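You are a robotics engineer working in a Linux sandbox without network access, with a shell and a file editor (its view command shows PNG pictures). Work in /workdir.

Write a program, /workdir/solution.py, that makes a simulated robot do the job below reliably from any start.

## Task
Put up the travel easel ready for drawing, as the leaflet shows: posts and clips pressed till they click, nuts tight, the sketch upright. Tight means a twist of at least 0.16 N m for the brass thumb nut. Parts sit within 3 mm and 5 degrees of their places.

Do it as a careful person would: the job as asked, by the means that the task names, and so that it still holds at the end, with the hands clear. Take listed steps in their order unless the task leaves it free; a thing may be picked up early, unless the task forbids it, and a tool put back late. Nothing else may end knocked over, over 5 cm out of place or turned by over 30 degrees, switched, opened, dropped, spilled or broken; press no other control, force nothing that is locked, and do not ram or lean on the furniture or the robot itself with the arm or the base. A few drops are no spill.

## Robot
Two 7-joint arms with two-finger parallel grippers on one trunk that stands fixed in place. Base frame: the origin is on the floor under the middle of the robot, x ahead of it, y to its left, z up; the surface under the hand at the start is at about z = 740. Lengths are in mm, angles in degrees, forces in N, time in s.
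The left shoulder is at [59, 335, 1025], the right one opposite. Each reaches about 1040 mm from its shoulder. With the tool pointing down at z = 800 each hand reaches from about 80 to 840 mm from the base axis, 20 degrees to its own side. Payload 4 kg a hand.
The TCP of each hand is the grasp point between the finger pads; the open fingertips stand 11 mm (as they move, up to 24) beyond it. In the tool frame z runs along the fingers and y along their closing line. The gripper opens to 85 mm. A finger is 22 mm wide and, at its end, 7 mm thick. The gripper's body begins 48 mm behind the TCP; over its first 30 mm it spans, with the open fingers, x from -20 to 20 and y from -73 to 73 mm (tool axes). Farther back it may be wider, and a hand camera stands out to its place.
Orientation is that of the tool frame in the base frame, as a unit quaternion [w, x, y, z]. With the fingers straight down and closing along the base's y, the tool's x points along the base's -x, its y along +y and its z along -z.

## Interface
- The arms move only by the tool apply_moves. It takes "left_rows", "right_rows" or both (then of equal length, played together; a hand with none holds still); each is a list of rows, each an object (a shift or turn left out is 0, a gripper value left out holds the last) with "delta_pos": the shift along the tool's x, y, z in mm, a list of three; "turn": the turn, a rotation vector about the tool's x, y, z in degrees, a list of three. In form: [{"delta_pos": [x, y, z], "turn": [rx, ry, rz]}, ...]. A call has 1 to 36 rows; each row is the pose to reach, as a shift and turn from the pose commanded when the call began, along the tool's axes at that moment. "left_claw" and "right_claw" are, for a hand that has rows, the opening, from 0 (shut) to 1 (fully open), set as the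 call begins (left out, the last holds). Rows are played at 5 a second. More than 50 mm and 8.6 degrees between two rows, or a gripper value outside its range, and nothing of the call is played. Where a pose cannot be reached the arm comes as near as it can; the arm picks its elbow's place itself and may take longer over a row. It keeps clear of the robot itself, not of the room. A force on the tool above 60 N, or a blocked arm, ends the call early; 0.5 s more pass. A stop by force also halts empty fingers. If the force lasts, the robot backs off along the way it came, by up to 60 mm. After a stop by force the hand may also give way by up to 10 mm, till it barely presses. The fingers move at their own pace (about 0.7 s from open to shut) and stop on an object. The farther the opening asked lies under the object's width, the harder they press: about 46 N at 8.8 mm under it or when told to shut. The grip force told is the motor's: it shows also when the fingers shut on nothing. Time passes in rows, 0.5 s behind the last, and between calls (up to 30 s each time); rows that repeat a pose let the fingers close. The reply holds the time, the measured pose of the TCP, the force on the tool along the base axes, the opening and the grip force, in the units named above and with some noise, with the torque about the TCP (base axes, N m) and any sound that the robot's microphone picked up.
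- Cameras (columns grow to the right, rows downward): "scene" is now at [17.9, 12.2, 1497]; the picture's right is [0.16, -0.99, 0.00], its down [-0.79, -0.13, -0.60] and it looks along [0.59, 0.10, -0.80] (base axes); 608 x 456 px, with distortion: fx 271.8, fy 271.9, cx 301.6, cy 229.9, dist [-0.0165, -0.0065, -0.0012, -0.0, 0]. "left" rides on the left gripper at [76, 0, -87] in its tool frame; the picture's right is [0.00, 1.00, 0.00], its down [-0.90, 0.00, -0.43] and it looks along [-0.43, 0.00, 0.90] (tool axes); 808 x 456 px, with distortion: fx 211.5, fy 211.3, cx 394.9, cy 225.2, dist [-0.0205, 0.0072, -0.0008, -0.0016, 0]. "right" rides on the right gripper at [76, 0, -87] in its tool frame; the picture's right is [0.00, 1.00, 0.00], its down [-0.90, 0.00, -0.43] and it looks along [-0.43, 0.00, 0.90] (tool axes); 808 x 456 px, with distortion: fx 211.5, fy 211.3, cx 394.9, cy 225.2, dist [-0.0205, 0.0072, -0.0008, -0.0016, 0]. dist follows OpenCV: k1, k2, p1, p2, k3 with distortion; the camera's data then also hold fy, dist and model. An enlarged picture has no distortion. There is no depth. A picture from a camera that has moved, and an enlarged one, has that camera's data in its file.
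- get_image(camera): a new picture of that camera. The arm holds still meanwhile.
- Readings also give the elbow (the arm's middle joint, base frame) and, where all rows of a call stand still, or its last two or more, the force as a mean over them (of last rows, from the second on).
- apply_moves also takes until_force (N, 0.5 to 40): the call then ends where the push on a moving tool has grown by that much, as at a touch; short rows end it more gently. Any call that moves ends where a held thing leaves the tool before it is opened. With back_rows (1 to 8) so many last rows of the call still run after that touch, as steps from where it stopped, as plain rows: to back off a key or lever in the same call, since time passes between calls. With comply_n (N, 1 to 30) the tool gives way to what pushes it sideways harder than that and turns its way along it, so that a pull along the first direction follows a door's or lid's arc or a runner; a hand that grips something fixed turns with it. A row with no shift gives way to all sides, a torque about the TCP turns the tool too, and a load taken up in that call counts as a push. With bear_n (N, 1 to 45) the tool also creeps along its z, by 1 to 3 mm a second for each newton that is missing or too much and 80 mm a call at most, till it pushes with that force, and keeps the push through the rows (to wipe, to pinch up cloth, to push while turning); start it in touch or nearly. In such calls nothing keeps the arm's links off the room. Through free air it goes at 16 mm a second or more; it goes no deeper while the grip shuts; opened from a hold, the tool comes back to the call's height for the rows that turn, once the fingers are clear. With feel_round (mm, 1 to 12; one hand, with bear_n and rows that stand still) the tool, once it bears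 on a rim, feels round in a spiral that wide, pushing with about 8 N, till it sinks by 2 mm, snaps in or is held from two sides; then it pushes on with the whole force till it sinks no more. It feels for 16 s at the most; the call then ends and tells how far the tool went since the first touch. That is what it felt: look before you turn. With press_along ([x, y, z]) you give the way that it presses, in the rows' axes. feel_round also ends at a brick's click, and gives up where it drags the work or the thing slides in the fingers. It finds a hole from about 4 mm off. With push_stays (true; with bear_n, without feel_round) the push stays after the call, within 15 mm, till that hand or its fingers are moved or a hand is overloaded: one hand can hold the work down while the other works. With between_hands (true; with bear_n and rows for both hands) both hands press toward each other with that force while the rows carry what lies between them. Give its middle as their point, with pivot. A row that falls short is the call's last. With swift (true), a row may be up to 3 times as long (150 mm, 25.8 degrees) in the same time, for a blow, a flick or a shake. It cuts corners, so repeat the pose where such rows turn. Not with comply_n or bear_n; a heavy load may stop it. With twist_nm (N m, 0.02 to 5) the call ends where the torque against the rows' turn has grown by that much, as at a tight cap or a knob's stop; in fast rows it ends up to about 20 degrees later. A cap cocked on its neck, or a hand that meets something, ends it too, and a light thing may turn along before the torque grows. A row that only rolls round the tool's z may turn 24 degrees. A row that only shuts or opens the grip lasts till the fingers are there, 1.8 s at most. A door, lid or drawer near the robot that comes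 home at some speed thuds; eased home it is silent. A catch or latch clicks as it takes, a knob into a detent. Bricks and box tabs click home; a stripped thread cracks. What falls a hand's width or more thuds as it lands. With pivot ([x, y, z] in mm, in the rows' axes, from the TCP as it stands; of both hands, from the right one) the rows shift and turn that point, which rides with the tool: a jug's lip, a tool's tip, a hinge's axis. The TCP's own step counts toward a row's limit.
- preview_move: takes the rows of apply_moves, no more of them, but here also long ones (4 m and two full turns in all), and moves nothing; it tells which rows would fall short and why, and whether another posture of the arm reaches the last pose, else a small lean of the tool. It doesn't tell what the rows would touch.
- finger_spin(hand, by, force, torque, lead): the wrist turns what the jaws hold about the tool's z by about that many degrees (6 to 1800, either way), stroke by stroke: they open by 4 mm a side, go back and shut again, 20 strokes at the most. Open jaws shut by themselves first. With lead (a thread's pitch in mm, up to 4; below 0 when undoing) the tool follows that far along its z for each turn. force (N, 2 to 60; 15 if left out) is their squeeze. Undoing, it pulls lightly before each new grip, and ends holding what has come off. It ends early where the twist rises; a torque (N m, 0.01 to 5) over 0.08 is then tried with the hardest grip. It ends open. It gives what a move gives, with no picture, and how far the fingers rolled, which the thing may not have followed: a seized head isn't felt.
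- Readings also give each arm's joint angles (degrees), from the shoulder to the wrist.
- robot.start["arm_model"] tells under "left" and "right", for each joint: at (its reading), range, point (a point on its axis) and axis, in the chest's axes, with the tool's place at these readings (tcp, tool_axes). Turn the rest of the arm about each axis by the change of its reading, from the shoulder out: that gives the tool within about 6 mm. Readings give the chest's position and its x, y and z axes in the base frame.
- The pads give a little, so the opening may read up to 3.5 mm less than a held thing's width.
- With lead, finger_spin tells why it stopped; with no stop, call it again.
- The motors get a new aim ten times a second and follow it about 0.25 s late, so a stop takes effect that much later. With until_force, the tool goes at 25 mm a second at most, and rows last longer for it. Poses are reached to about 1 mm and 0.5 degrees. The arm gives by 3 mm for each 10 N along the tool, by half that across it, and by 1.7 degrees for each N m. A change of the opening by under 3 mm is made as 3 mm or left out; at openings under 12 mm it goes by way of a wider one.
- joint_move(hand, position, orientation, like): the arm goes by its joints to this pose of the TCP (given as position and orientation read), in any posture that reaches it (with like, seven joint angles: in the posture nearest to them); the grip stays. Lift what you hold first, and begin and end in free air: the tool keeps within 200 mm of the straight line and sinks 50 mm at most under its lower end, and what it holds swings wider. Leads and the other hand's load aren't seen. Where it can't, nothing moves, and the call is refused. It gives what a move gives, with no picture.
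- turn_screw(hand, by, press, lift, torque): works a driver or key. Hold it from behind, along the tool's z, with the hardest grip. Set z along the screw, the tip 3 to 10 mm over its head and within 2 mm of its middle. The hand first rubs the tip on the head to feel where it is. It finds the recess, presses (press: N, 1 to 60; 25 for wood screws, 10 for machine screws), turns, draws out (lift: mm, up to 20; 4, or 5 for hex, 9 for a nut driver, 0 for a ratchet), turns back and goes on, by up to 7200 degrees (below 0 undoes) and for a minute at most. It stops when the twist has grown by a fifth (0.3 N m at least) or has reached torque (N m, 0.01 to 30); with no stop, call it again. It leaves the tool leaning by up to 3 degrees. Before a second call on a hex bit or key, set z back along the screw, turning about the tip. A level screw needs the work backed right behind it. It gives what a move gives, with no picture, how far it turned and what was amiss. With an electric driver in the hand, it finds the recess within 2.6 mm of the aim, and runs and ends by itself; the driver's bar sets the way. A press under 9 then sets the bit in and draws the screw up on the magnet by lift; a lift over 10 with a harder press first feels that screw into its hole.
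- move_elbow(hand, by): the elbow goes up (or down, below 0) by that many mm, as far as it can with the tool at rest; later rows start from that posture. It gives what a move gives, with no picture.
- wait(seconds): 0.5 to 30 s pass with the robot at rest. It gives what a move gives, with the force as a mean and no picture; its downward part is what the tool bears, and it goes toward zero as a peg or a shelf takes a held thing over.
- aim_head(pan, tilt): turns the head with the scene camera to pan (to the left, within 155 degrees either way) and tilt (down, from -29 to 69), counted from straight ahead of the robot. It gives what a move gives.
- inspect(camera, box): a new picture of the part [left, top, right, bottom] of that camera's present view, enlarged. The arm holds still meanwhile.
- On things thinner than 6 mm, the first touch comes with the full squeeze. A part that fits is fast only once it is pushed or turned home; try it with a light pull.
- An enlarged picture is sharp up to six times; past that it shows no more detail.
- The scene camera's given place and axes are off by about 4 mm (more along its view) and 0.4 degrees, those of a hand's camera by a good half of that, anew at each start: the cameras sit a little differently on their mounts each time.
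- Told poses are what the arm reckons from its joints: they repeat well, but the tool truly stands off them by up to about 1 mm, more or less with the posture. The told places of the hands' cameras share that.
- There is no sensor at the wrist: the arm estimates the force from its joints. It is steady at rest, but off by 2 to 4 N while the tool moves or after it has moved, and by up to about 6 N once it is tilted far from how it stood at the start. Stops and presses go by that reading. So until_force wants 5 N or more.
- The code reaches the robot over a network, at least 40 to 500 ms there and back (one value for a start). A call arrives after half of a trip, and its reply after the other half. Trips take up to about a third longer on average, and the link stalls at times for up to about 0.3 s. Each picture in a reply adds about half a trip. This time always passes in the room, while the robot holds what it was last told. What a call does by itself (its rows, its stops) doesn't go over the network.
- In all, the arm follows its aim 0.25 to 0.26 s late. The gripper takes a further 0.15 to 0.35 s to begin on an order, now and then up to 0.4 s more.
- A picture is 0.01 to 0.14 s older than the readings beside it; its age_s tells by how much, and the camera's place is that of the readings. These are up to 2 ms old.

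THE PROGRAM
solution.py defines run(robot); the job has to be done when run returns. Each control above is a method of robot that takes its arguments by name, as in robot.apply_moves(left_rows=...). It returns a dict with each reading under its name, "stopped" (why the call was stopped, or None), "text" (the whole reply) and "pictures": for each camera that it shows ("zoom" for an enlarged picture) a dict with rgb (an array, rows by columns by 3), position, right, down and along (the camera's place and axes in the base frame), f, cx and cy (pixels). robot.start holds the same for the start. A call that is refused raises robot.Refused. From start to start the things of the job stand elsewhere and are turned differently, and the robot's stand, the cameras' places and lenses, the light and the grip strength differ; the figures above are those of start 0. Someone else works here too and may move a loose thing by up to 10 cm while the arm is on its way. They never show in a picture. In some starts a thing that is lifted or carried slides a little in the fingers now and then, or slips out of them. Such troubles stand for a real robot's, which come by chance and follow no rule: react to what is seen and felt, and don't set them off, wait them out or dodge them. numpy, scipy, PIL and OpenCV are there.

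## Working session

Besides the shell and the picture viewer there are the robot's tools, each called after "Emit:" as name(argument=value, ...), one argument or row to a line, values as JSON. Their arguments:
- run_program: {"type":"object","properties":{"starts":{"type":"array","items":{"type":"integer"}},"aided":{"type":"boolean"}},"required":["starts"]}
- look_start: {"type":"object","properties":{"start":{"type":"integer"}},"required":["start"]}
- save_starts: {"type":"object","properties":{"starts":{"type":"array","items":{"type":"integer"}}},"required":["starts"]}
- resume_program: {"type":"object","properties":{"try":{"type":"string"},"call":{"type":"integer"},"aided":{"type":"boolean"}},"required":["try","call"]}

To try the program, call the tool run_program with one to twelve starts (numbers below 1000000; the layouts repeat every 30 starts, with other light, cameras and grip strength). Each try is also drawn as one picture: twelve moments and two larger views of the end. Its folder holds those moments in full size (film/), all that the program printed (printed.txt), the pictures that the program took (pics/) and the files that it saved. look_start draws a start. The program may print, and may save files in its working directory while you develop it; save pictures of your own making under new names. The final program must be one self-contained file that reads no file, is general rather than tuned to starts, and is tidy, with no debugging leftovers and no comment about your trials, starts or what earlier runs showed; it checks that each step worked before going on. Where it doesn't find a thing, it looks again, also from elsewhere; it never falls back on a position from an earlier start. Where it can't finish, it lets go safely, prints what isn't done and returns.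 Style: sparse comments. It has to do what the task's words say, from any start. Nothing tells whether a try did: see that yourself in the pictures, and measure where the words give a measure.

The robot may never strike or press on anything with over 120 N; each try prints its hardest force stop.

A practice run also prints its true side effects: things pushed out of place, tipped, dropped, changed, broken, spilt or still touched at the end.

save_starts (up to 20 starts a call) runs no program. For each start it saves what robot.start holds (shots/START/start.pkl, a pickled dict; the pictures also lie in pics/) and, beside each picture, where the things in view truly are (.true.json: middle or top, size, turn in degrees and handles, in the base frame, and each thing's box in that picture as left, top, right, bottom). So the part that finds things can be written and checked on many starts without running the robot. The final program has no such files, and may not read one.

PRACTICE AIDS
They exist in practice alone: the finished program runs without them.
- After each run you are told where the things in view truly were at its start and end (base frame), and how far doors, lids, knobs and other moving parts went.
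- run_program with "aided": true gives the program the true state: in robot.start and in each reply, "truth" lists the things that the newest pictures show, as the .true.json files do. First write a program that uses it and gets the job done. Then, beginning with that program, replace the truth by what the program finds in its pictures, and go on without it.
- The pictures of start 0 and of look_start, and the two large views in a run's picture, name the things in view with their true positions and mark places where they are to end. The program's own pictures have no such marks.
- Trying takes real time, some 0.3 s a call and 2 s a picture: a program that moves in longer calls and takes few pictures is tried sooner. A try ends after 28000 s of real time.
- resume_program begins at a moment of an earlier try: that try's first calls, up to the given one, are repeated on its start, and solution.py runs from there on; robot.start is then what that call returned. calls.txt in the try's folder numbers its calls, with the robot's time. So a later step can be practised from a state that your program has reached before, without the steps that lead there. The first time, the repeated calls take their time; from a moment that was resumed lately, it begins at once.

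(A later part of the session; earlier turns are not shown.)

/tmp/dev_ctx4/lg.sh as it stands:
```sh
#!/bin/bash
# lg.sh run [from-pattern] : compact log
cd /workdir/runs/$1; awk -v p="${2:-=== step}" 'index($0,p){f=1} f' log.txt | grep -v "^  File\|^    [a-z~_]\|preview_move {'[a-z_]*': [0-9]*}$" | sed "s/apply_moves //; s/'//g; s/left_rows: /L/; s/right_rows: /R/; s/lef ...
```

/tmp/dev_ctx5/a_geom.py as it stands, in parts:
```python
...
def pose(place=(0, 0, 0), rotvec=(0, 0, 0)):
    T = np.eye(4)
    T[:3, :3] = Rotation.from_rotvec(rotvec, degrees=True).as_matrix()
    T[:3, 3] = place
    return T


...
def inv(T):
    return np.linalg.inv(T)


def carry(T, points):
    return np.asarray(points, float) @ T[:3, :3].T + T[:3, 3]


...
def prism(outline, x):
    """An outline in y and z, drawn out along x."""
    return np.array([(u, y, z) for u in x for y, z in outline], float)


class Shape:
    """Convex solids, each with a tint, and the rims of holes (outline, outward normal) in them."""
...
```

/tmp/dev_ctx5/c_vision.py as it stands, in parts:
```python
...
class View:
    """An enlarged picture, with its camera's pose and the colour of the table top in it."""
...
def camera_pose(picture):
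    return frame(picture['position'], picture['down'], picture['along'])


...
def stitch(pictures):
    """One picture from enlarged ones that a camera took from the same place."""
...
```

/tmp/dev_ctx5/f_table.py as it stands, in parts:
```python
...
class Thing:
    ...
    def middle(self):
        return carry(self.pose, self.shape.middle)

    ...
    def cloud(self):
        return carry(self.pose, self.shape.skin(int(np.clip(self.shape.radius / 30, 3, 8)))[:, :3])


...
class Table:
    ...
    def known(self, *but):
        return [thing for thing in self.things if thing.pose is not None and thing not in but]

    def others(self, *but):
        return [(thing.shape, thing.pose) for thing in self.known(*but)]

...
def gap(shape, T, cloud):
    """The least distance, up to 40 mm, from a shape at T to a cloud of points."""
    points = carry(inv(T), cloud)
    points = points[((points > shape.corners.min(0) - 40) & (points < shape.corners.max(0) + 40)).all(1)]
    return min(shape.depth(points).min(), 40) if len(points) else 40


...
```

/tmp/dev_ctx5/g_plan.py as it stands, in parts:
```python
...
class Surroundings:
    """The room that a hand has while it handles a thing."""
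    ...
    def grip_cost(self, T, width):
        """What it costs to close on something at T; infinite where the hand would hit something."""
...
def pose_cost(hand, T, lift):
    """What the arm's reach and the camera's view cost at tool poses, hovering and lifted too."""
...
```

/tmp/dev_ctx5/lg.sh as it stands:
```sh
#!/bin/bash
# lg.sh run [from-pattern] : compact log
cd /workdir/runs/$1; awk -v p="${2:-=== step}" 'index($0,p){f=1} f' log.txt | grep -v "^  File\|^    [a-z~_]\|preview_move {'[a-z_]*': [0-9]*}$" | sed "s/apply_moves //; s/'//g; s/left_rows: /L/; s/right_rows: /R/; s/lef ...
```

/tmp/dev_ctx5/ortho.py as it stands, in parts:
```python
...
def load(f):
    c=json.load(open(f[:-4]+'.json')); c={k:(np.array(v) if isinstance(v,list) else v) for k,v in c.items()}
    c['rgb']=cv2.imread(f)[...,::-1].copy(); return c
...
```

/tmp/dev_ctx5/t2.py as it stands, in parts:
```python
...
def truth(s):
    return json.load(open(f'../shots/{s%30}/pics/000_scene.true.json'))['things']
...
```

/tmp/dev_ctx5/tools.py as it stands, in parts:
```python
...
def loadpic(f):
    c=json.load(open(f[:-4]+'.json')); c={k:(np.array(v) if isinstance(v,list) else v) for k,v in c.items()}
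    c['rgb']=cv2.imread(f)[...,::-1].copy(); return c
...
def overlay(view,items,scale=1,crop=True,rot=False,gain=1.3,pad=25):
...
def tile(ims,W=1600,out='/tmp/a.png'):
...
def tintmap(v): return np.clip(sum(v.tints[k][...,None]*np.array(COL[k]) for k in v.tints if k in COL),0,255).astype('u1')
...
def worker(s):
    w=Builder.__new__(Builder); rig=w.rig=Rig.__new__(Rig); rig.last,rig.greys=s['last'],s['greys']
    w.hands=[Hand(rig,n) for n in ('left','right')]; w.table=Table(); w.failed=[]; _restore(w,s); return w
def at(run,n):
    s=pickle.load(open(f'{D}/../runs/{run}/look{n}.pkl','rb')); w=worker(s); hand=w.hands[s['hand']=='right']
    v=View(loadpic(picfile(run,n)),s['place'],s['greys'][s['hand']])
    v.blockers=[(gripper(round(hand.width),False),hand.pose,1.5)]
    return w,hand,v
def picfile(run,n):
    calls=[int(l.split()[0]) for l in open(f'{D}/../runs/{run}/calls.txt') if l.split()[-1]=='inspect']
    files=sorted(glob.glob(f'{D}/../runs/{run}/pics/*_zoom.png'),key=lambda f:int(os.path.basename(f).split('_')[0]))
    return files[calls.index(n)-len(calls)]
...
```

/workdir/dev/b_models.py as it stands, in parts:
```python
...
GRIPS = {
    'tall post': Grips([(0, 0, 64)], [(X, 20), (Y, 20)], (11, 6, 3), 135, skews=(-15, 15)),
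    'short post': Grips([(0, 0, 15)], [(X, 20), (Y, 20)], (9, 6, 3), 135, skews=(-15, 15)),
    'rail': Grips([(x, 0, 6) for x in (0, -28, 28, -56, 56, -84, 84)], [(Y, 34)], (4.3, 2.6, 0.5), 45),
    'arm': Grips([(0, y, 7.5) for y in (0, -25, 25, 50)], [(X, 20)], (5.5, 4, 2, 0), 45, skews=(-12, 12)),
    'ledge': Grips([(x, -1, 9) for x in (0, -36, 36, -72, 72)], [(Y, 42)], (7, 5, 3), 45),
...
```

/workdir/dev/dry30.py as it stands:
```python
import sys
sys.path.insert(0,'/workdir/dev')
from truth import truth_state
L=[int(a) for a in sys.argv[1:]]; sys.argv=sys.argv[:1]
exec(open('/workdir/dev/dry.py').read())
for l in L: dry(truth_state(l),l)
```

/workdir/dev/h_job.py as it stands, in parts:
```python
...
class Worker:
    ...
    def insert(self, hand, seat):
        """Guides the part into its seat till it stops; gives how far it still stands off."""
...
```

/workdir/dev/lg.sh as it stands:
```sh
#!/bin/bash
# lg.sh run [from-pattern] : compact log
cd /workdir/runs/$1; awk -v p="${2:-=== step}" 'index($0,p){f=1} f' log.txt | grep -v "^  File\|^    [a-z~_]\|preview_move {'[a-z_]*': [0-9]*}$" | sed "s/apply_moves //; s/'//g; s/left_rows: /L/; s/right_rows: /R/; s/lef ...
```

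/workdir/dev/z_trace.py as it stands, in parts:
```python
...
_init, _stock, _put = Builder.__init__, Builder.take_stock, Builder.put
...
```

Emit:
run_program(
  starts=[25,2,19,15],
)

```text
start 25: the program ran to its end; ended at 1331 s after 507 calls; force stops 0; side effects: none; picture: runs/022_start25/film.png
truly, at the start (base frame, mm): travel easel base middle [415.0, 103.0, 751.0], turned -88.0 degrees; easel cross rail middle [401.0, 342.0, 746.0], turned 5.0 degrees; sloping easel arm middle [241.0, -169.0, 762.0], turned -16.0 degrees; sloping easel arm middle [399.0, -146.0, 762.0], turned -91.0 degrees; easel ledge middle [376.0, 424.0, 752.0], turned 1.0 degrees; notched plywood board middle [405.0, 559.0, 824.0], turned -4.0 degrees; spiral drawing pad middle [400.0, 505.0, 820.0], turned -4.0 degrees; green drafting pencil middle [270.0, 149.0, 756.0], turned -92.0 degrees; blue gum eraser middle [664.0, -60.0, 753.0], turned -99.0 degrees; sealed sepia bottle middle [484.0, -304.0, 776.0], turned 89.0 degrees; short easel post middle [522.0, -92.0, 750.0], turned 24.0 degrees; short easel post middle [579.0, -192.0, 750.0], turned -112.0 degrees; tall easel post middle [384.0, -224.0, 804.0], turned 6.0 degrees; tall easel post middle [432.0, -218.0, 804.0], turned -84.0 degrees; brass thumb nut middle [220.0, 87.0, 746.0], turned 111.0 degrees; brass thumb nut middle [551.0, 48.0, 746.0], turned -162.0 degrees
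truly, at the end (base frame, mm): travel easel base middle [412.0, 102.0, 751.0], turned -87.0 degrees; easel cross rail middle [479.0, 142.0, 798.0], turned -87.0 degrees; sloping easel arm middle [410.0, 23.0, 845.0], turned -87.0 degrees; sloping easel arm middle [398.0, 253.0, 845.0], turned -87.0 degrees; easel ledge middle [336.0, 134.0, 820.0], turned -87.0 degrees; notched plywood board middle [432.0, 139.0, 850.0], turned -87.0 degrees; spiral drawing pad middle [423.0, 140.0, 859.0], turned -87.0 degrees; green drafting pencil middle [270.0, 149.0, 756.0], turned -92.0 degrees; blue gum eraser middle [664.0, -60.0, 753.0], turned -99.0 degrees; sealed sepia bottle middle [484.0, -304.0, 776.0], turned 89.0 degrees; short easel post middle [337.0, 250.0, 774.0], turned -87.0 degrees; short easel post middle [349.0, 20.0, 774.0], turned -87.0 degrees; tall easel post middle [472.0, 257.0, 806.0], turned -87.0 degrees; tall easel post middle [485.0, 27.0, 806.0], turned -87.0 degrees; brass thumb nut middle [339.0, 20.0, 832.0], turned 76.0 degrees; brass thumb nut middle [327.0, 249.0, 832.0], turned 156.0 degrees
the right clip: the clip is not where it was
the right clip: the clip cannot be gripped
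the right clip: the clip cannot be gripped
the right clip: the clip cannot be gripped
the right clip: the clip cannot be gripped
the right clip: the clip cannot be gripped
the right clip: the clip cannot be gripped
the right clip: the clip cannot be gripped
Not done: the right clip, the eraser, the bottle, the pencil.
on easel: 13, calls 507, real 1429 s

start 2: the program ran to its end; ended at 1237 s after 474 calls; force stops 0; side effects: none; picture: runs/022_start2/film.png
truly, at the start (base frame, mm): travel easel base middle [562.0, -50.0, 751.0], turned -90.0 degrees; easel cross rail middle [575.0, 169.0, 746.0], turned -3.0 degrees; sloping easel arm middle [800.0, -401.0, 762.0], turned -168.0 degrees; sloping easel arm middle [506.0, -272.0, 762.0], turned 88.0 degrees; easel ledge middle [584.0, 240.0, 752.0], turned 2.0 degrees; notched plywood board middle [593.0, 368.0, 824.0], turned 7.0 degrees; spiral drawing pad middle [598.0, 315.0, 820.0], turned 7.0 degrees; green drafting pencil middle [437.0, -5.0, 756.0], turned -89.0 degrees; blue gum eraser middle [388.0, -38.0, 753.0], turned 99.0 degrees; sealed sepia bottle middle [530.0, -461.0, 776.0], turned 164.0 degrees; short easel post middle [426.0, -390.0, 750.0], turned 6.0 degrees; short easel post middle [699.0, -167.0, 750.0], turned 67.0 degrees; tall easel post middle [548.0, -370.0, 804.0], turned -1.0 degrees; tall easel post middle [596.0, -370.0, 804.0], turned -91.0 degrees; brass thumb nut middle [730.0, -248.0, 746.0], turned -50.0 degrees; brass thumb nut middle [415.0, -483.0, 746.0], turned -32.0 degrees
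truly, at the end (base frame, mm): travel easel base middle [561.0, -54.0, 751.0], turned -91.0 degrees; easel cross rail middle [630.0, -19.0, 798.0], turned -92.0 degrees; sloping easel arm middle [552.0, -133.0, 845.0], turned -92.0 degrees; sloping easel arm middle [558.0, 97.0, 845.0], turned -91.0 degrees; easel ledge middle [487.0, -16.0, 820.0], turned -91.0 degrees; notched plywood board middle [583.0, -20.0, 850.0], turned -91.0 degrees; spiral drawing pad middle [574.0, -18.0, 859.0], turned -91.0 degrees; green drafting pencil middle [473.0, -19.0, 824.0], turned -91.0 degrees; blue gum eraser middle [543.0, -195.0, 763.0], turned 178.0 degrees; sealed sepia bottle middle [492.0, -193.0, 784.0], turned 137.0 degrees; short easel post middle [491.0, -131.0, 774.0], turned -92.0 degrees; short easel post middle [497.0, 99.0, 774.0], turned -91.0 degrees; tall easel post middle [633.0, 95.0, 806.0], turned -91.0 degrees; tall easel post middle [627.0, -135.0, 806.0], turned -91.0 degrees; brass thumb nut middle [481.0, -131.0, 832.0], turned -118.0 degrees; brass thumb nut middle [487.0, 99.0, 832.0], turned 85.0 degrees
The easel is ready.
on easel: 17, calls 474, real 1565 s

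start 19: the program ran to its end; ended at 1223 s after 455 calls; force stops 0; side effects: none; picture: runs/022_start19/film.png
truly, at the start (base frame, mm): travel easel base middle [478.0, -28.0, 751.0], turned -90.0 degrees; easel cross rail middle [488.0, 171.0, 746.0], turned 0.0 degrees; sloping easel arm middle [395.0, -230.0, 762.0], turned -85.0 degrees; sloping easel arm middle [502.0, -338.0, 762.0], turned -100.0 degrees; easel ledge middle [491.0, 252.0, 752.0], turned 3.0 degrees; notched plywood board middle [451.0, 374.0, 824.0], turned 0.0 degrees; spiral drawing pad middle [450.0, 320.0, 820.0], turned 0.0 degrees; green drafting pencil middle [310.0, 34.0, 756.0], turned -70.0 degrees; blue gum eraser middle [343.0, -407.0, 753.0], turned -66.0 degrees; sealed sepia bottle middle [625.0, -85.0, 776.0], turned 58.0 degrees; short easel post middle [731.0, -311.0, 750.0], turned -43.0 degrees; short easel post middle [718.0, -382.0, 750.0], turned 18.0 degrees; tall easel post middle [465.0, -412.0, 804.0], turned -1.0 degrees; tall easel post middle [513.0, -412.0, 804.0], turned -91.0 degrees; brass thumb nut middle [291.0, -379.0, 746.0], turned 2.0 degrees; brass thumb nut middle [289.0, -170.0, 746.0], turned -93.0 degrees
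truly, at the end (base frame, mm): travel easel base middle [471.0, -29.0, 751.0], turned -90.0 degrees; easel cross rail middle [539.0, 7.0, 798.0], turned 90.0 degrees; sloping easel arm middle [464.0, -108.0, 845.0], turned -90.0 degrees; sloping easel arm middle [464.0, 122.0, 845.0], turned -90.0 degrees; easel ledge middle [396.0, 6.0, 820.0], turned -90.0 degrees; notched plywood board middle [492.0, 6.0, 850.0], turned -90.0 degrees; spiral drawing pad middle [483.0, 7.0, 859.0], turned -90.0 degrees; green drafting pencil middle [382.0, 5.0, 824.0], turned -90.0 degrees; blue gum eraser middle [456.0, -171.0, 763.0], turned 180.0 degrees; sealed sepia bottle middle [405.0, -171.0, 784.0], turned 68.0 degrees; short easel post middle [403.0, -108.0, 774.0], turned -90.0 degrees; tall easel post middle [539.0, 122.0, 806.0], turned -90.0 degrees; tall easel post middle [539.0, -108.0, 806.0], turned -91.0 degrees; brass thumb nut middle [393.0, -108.0, 832.0], turned -120.0 degrees; brass thumb nut middle [393.0, 122.0, 832.0], turned -150.0 degrees; black board clip middle [543.0, -59.0, 883.0], turned -90.0 degrees
the bottle: the bottle slipped out
The easel is ready.
on easel: 17, calls 455, real 1481 s

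start 15: the program ran to its end; ended at 1379 s after 497 calls; force stops 0; side effects: none; picture: runs/022_start15/film.png
truly, at the start (base frame, mm): travel easel base middle [420.0, 159.0, 751.0], turned -90.0 degrees; easel cross rail middle [451.0, 396.0, 746.0], turned 6.0 degrees; sloping easel arm middle [547.0, 75.0, 762.0], turned -1.0 degrees; sloping easel arm middle [255.0, -55.0, 762.0], turned -32.0 degrees; easel ledge middle [331.0, 467.0, 752.0], turned -179.0 degrees; notched plywood board middle [456.0, 613.0, 824.0], turned 11.0 degrees; spiral drawing pad middle [465.0, 560.0, 820.0], turned 11.0 degrees; green drafting pencil middle [252.0, 209.0, 756.0], turned -67.0 degrees; blue gum eraser middle [352.0, -59.0, 753.0], turned 26.0 degrees; sealed sepia bottle middle [660.0, -222.0, 776.0], turned 53.0 degrees; short easel post middle [415.0, -87.0, 750.0], turned 109.0 degrees; short easel post middle [572.0, -251.0, 750.0], turned -155.0 degrees; tall easel post middle [390.0, -185.0, 804.0], turned -3.0 degrees; tall easel post middle [438.0, -188.0, 804.0], turned -93.0 degrees; brass thumb nut middle [238.0, 72.0, 746.0], turned -13.0 degrees; brass thumb nut middle [536.0, -77.0, 746.0], turned 158.0 degrees
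truly, at the end (base frame, mm): travel easel base middle [412.0, 159.0, 751.0], turned -90.0 degrees; easel cross rail middle [481.0, 194.0, 798.0], turned -90.0 degrees; sloping easel arm middle [406.0, 80.0, 845.0], turned -90.0 degrees; sloping easel arm middle [405.0, 310.0, 845.0], turned -90.0 degrees; easel ledge middle [338.0, 194.0, 820.0], turned -90.0 degrees; notched plywood board middle [434.0, 194.0, 850.0], turned -90.0 degrees; spiral drawing pad middle [425.0, 194.0, 859.0], turned -90.0 degrees; green drafting pencil middle [323.0, 193.0, 824.0], turned -90.0 degrees; blue gum eraser middle [397.0, 17.0, 763.0], turned 0.0 degrees; sealed sepia bottle middle [346.0, 18.0, 784.0], turned 92.0 degrees; short easel post middle [344.0, 310.0, 774.0], turned -90.0 degrees; short easel post middle [344.0, 80.0, 774.0], turned -90.0 degrees; tall easel post middle [480.0, 310.0, 806.0], turned -90.0 degrees; tall easel post middle [480.0, 80.0, 806.0], turned -90.0 degrees; brass thumb nut middle [334.0, 80.0, 832.0], turned 38.0 degrees; brass thumb nut middle [334.0, 310.0, 832.0], turned 170.0 degrees
the left nut: the right hand stopped short: None
The easel is ready.
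on easel: 17, calls 497, real 1526 s
```

```bash
cd /workdir/dev
./lg.sh 022_start25 "=== step 13" 170 | grep -v "^   #" | head -50; cat > /tmp/q5.py <<'E'
import sys; sys.path.insert(0,'/workdir/dev')
from tools import *
for k in (0,12,13,'_end'):
    w=worker(pickle.load(open(f'/workdir/runs/022_start25/state{k}.pkl','rb')))
    for th in [t for t in w.table.known() if t.kind in ('clip','eraser')]:
        print(k,th.kind,th.middle.round(),th.pose[2,:3].round(1),'E',carry(inv(w.easel.pose),th.middle).round(),[(o.kind,round(float(g),1)) for o in w.table.known(th) if (g:=gap(th.shape,th.pose,o.cloud()))<40],end='')
        ar=Surroundings(w.table,th); G=GRIPS[th.kind]
        c=np.array([ar.grip_cost(th.pose@T,wd) for T,wd in zip(G.poses,G.widths)]); pc=np.array([pose_cost(h,th.pose@G.poses,Z*35) for h in w.hands]).min(0)
        print('   finite room',np.isfinite(c).sum(),'reach',np.isfinite(pc).sum(),'both',np.isfinite(c+pc).sum(),len(c))
E
python3 /tmp/q5.py
```

```text
=== step 13 the right clip call 389 real 1300
> put the right clip
   plan clip at [497. 525. 765.] cost 5.2 0.1s [(0, 196, L, 0, 0.2, 0.2), (196, 1, L, 45, 0.9, 0.4)]
> take left clip  
! take: the clip is not where it was
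     fits 0.16/0.07 0.28/0.26 0.21/0.31 0.24/0.30 0.36/0.21 0.40/0.28
> find_lost 
> survey 
> send_home left
> send_home left
   plan clip at [805. 164. 750.] cost inf 0.2s []
> find_lost 
> survey 
> send_home right
   plan clip at [822. 159. 765.] cost inf 0.3s []
> find_lost 
> survey 
> send_home right
   plan clip at [805. 161. 750.] cost inf 0.2s []
> find_lost 
> survey 
> send_home right
   plan clip at [806. 154. 750.] cost inf 0.2s []
> find_lost 
> survey 
> send_home right
   plan clip at [807. 155. 750.] cost inf 0.2s []
> find_lost 
> survey 
> send_home right
   plan clip at [806. 160. 750.] cost inf 0.2s []
> find_lost 
> survey 
> send_home right
   plan clip at [807. 161. 750.] cost inf 0.2s []
> send_home right
0 eraser [663. -59. 753.] [ 0. -0.  1.] E [208. 242.  13.] [('leaflet', 31.9)]   finite room 30 reach 66 both 18 84
0 clip [ 324. -376.  753.] [-0.  1.  0.] E [ 513. -107.   13.] []   finite room 92 reach 72 both 61 156
0 clip [497. 525. 753.] [-0.  1. -0.] E [-382.   98.   13.] [('rack', 4.6), ('board', 1.4), ('pad', 1.3)]   finite room 0 reach 55 both 0 156
12 eraser [663. -59. 753.] [ 0. -0.  1.] E [205. 243.  13.] [('leaflet', 31.9)]   finite room 30 reach 66 both 18 84
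12 clip [ 324. -376.  753.] [-0.  1.  0.] E [ 510. -106.   13.] []   finite room 96 reach 72 both 65 156
12 clip [497. 525. 753.] [-0.  1. -0.] E [-385.   98.   13.] [('rack', 4.6)]   finite room 40 reach 55 both 25 156
13 eraser [663. -59. 753.] [ 0. -0.  1.] E [210. 242.  11.] [('leaflet', 31.9)]   finite room 30 reach 66 both 18 84
13 clip [497. 525. 753.] [-0.  1. -0.] E [-382.  106.   13.] [('rack', 4.6)]   finite room 40 reach 55 both 25 156
_end eraser [663. -59. 753.] [ 0. -0.  1.] E [210. 242.  11.] [('leaflet', 31.9)]   finite room 30 reach 66 both 18 84
```

View /workdir/runs/022_start25/film.png

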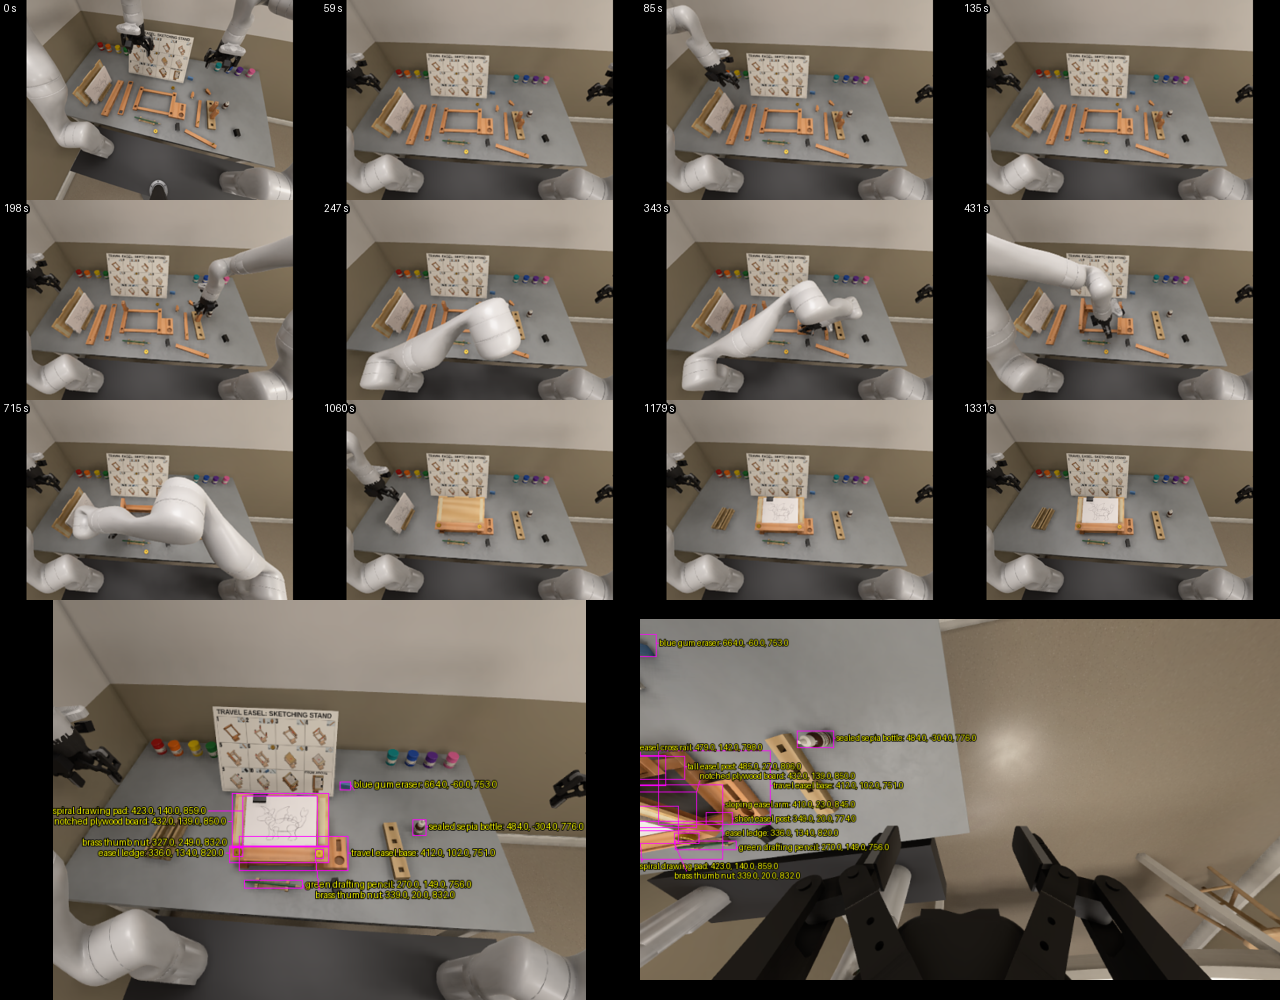

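```bash
cd /workdir/dev && ls ../runs/022_start25/ | grep -v "^look\|^state" | head -30; ls ../runs/022_start25/pics | wc -l; ./lg.sh 022_start25 "> survey" 150 | grep -v "^   #" | head -40; grep -n inspect ../runs/022_start25/calls.txt | head -20 | tr '\n' ';'
```

```text
calls.txt
film
film.png
log.txt
pics
printed.txt
solution.py
v0001_stock.jpg
v0002_stock.jpg
v0019_stock.jpg
v0025_stock.jpg
v0030_stock.jpg
v0037_stock.jpg
v0044_stock.jpg
v0051_stock.jpg
v0056_stock.jpg
v0060_pre.jpg
v0069_easel.jpg
v0076_easel.jpg
v0081_pre.jpg
v0088_easel.jpg
v0096_easel.jpg
v0103_pre.jpg
v0111_easel.jpg
v0118_easel.jpg
v0123_pre.jpg
v0130_pre.jpg
v0140_pre.jpg
v0147_easel.jpg
v0155_easel.jpg
262
> survey 
> send_home left
> send_home right
> send_home right
> send_home left
> send_home right
> send_home left
> send_home right
missing [nut]
   base [414. 104. 751.] -88
   leaflet [690. 194. 871.] -90
   rack [404. 530. 754.] -3
   board [406. 560. 825.] -4
   pad [402. 505. 820.] -4
   holder [ 407. -221.  750.] -174
   tall post [ 431. -218.  804.] -85
   tall post [ 384. -223.  804.] 6
   cradle [271. 153. 748.] -91
   pencil [269. 149. 756.] -92
   ledge [378. 424. 753.] 1
   rail [400. 342. 746.] 5
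   arm [ 241. -168.  762.] -16
   arm [ 398. -145.  762.] -91
   bottle [ 484. -303.  776.] 9
   eraser [663. -59. 753.] -9
   nut [551.  48. 747.] -175
   short post [ 578. -192.  750.] 100
   short post [521. -92. 750.] 84
   clip [ 324. -376.  753.] 13
   clip [497. 525. 753.] -96
=== step 0 the left tall post call 56 real 141
> put the left tall post
   plan tall post at [ 432. -218.  760.] cost 0.2 0.4s [(0, 1, L, 0, 0.2, 0.0)]
   plan tall post at [ 384. -223.  760.] cost 0.0 0.2s [(0, 1, L, 0, 0.0, 0.0)]
> take left tall post  
     feel left 0.5
     fits 1.00/1.00 0.55/0.88 0.50/0.89 0.47/0.88 0.40/0.91 0.56/0.89 0.44/0.87 0.73/0.93 0.72/0.93 0.49/0.92 0.45/0.89 0.75/0.93 0.51/0.92 0.55/0.95
     took True [ 0.9  0.1 78.3] r[   0.  -179.6    0.1]
> insert left the left tall post
> measure_load left 
1:1 0.5 s inspect;2:2 1.1 s inspect;10:10 18.4 s inspect;11:11 18.9 s inspect;12:12 19.5 s inspect;13:13 20.1 s inspect;14:14 20.6 s inspect;15:15 21.2 s inspect;19:19 52.6 s inspect;25:25 65.0 s inspect;30:30 76.7 s inspect;37:37 96.1 s inspect;44:44 113.4 s inspect;51:51 128.5 s inspect;56:56 139.0 s inspect;60:60 149.6 s inspect;69:69 172.2 s inspect;76:76 185.8 s inspect;81:81 194.5 s inspect;88:88 208.3 s inspect;
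```

```bash
cd /workdir/dev && cat >> tools.py <<'E'
def overviews(run):
    """call numbers of the first picture of each overview"""
    L=[l.split() for l in open(f'{D}/../runs/{run}/calls.txt')]
    return [int(l[0])+1 for l in L if l[-1]=='aim_head']
def overview(run,n,state=0):
    s=pickle.load(open(f'{D}/../runs/{run}/state{state}.pkl','rb'))
    p=stitch([loadpic(picfile(run,n+k)) for k in range(6)])
    return View(p,camera_pose(p)@s['head'],s['greys']['scene'])
E
cat > /tmp/q6.py <<'E'
import sys; sys.path.insert(0,'/workdir/dev')
from tools import *
run='022_start25'; N=overviews(run); print(N)
v=overview(run,N[0]); w=worker(pickle.load(open(f'/workdir/runs/{run}/state0.pkl','rb')))
a=overlay(v,w.table.others(),crop=False); print(a.shape)
v=overview(run,N[-1],13); w=worker(pickle.load(open(f'/workdir/runs/{run}/state13.pkl','rb')))
b=overlay(v,w.table.others(),crop=False)
tile([a[100:750,150:1650],b[100:750,150:1650]],1500)
E
python3 /tmp/q6.py
```

```text
[10, 255, 396, 416, 431, 448, 463, 479, 494]
(886, 1764, 3)
```

View /tmp/a.png

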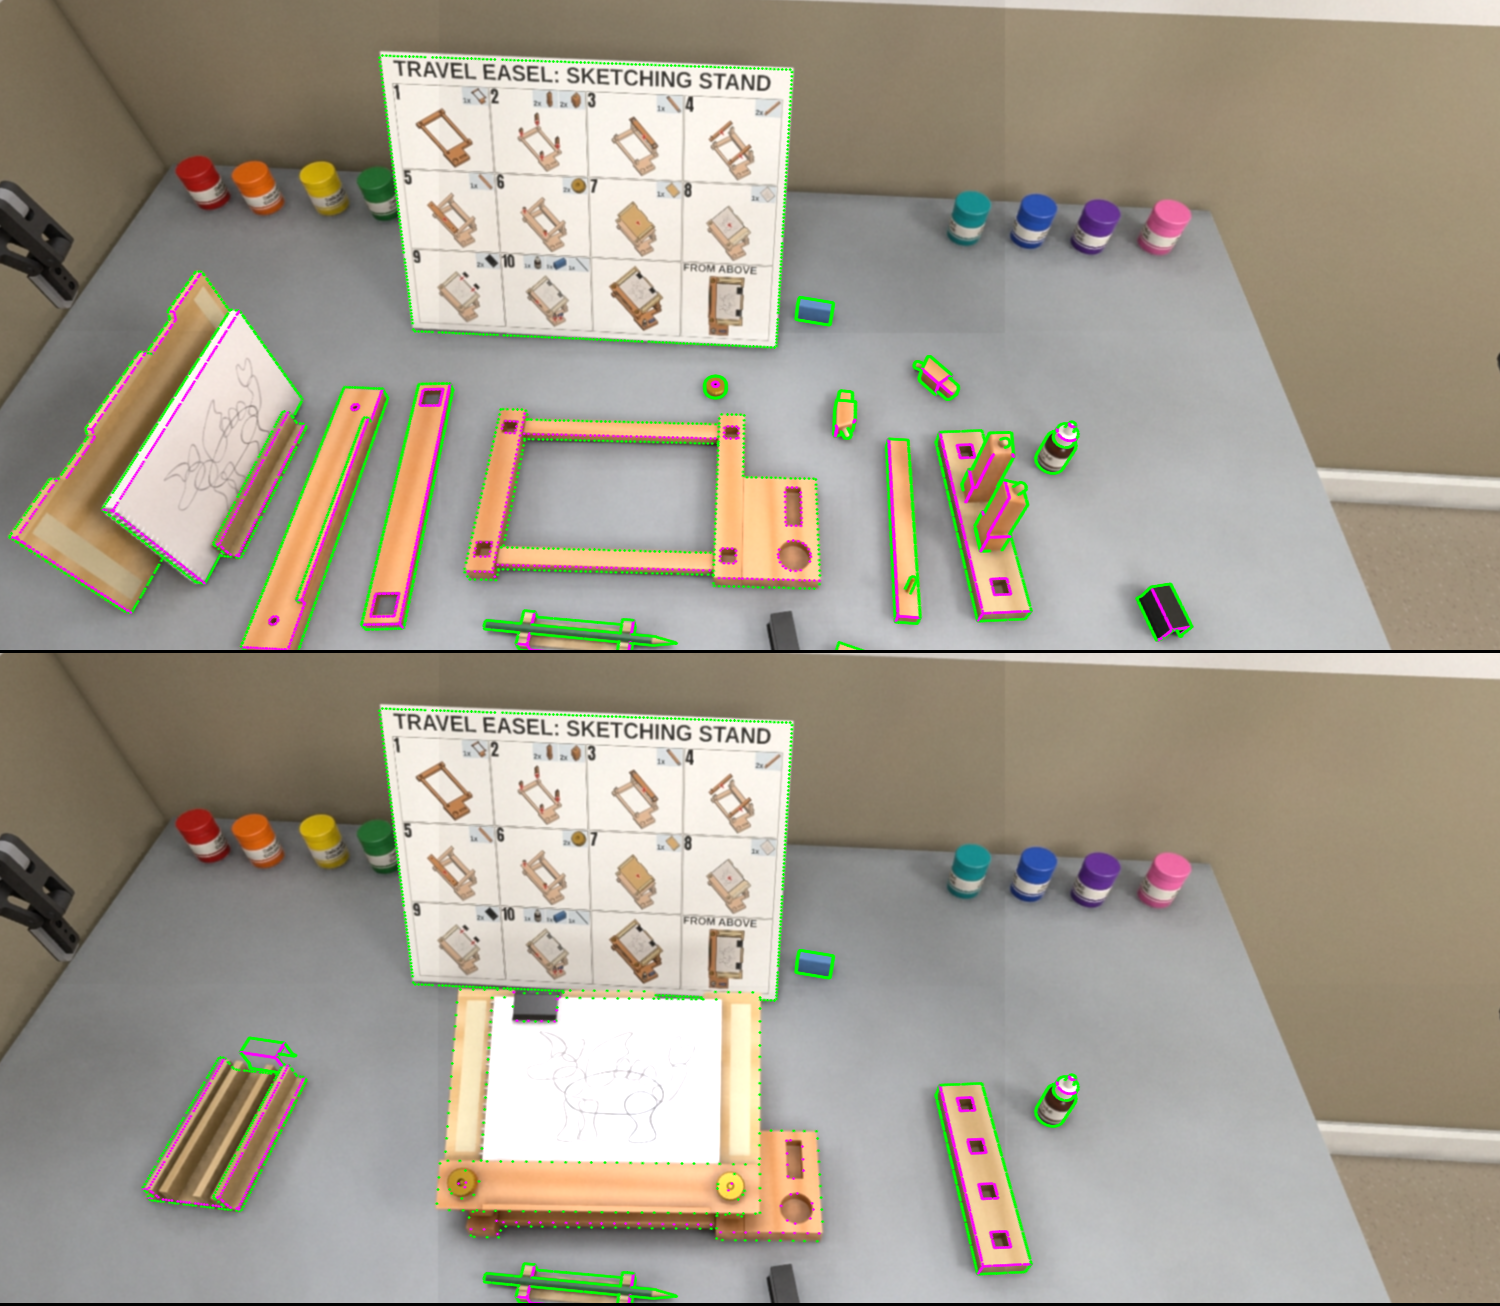

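```bash
cd /workdir/dev && cat > /tmp/q7.py <<'E'
import sys; sys.path.insert(0,'/workdir/dev')
from tools import *
run='022_start25'; N=overviews(run)
v=overview(run,N[0]); w=worker(pickle.load(open(f'/workdir/runs/{run}/state0.pkl','rb')))
a=overlay(v,[],crop=False)[640:886,600:1400]; t=tintmap(v)[640:886,600:1400]
print('clip',v.image[725:760:6,930].round(2).tolist(),'table',v.image[740,880].round(2),w.rig.greys)
ims=[a,t]
for n in (37,44,51,56):
    ims.append(cv2.resize(cv2.imread(f'/workdir/runs/{run}/v{n:04d}_stock.jpg'),None,fx=.49,fy=.49,interpolation=cv2.INTER_AREA))
fs=sorted(glob.glob(f'/workdir/runs/{run}/v04*')); print([os.path.basename(f) for f in fs])
for f in fs[:4]: ims.append(cv2.resize(cv2.imread(f),None,fx=.49,fy=.49,interpolation=cv2.INTER_AREA))
tile(ims,1610)
E
python3 /tmp/q7.py
```

```text
clip [[0.5400000214576721, 0.5299999713897705, 0.5199999809265137], [0.5600000023841858, 0.5400000214576721, 0.5400000214576721], [0.5600000023841858, 0.550000011920929, 0.550000011920929], [0.5600000023841858, 0.5600000023841858, 0.5600000023841858], [0.6000000238418579, 0.5899999737739563, 0.6000000238418579], [0.6299999952316284, 0.6200000047683716, 0.6200000047683716]] table [1.24 1.25 1.27] {'scene': array([137.95, 138.84, 134.96], dtype=float32), 'right': array([135.07, 134.73, 131.57], dtype=float32), 'left': array([189.16, 183.48, 177.24], dtype=float32)}
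[]
```

View /tmp/a.png

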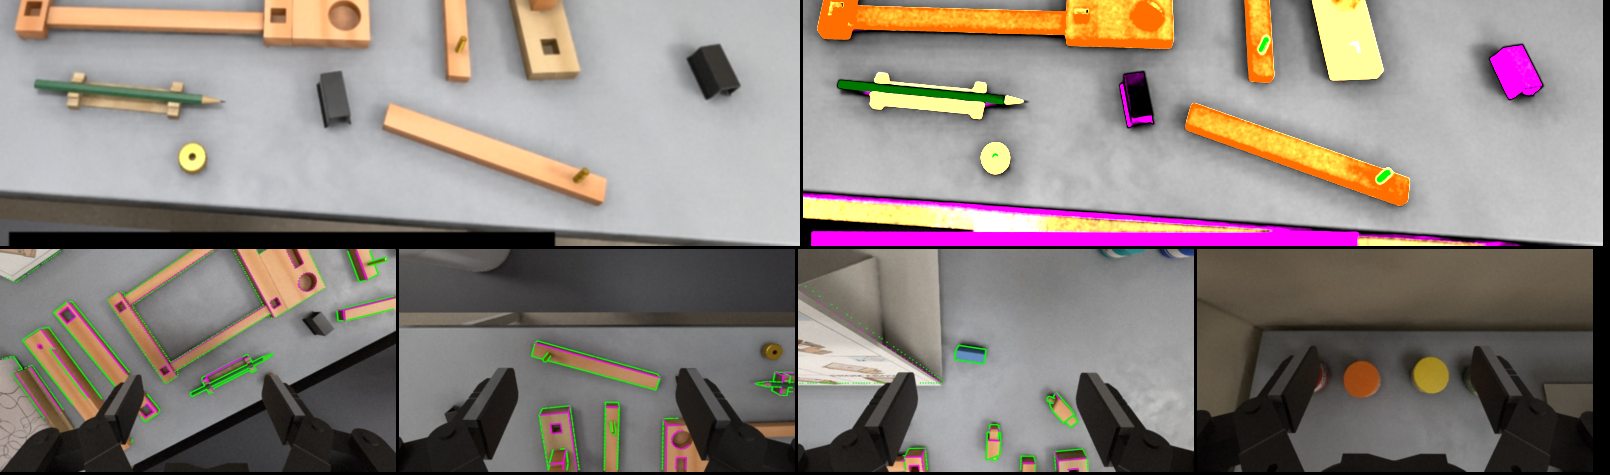

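```bash
cd /workdir/dev && cat > /tmp/q8.py <<'E'
import sys; sys.path.insert(0,'/workdir/dev')
from tools import *
run='022_start25'
ims=[]
looks=sorted(int(os.path.basename(f)[4:-4]) for f in glob.glob(f'../runs/{run}/look*.pkl')); print([n for n in looks if n>390])
for n in [51]+[n for n in looks if n>400][:3]:
    w,h,v=at(run,n); lf=[t for t in w.table.known() if t.kind=='leaflet'][0]
    wedge=Shape([(prism([(0,0),(150,260),(150,0)],(-210,210)),None)],step=4)
    ims.append(overlay(v,[(wedge,lf.pose)],crop=False))
tile(ims,1630)
E
python3 /tmp/q8.py
```

```text
[392, 404, 409, 412, 424, 427, 439, 442, 456, 459, 471, 474, 487, 490, 502, 505]
```

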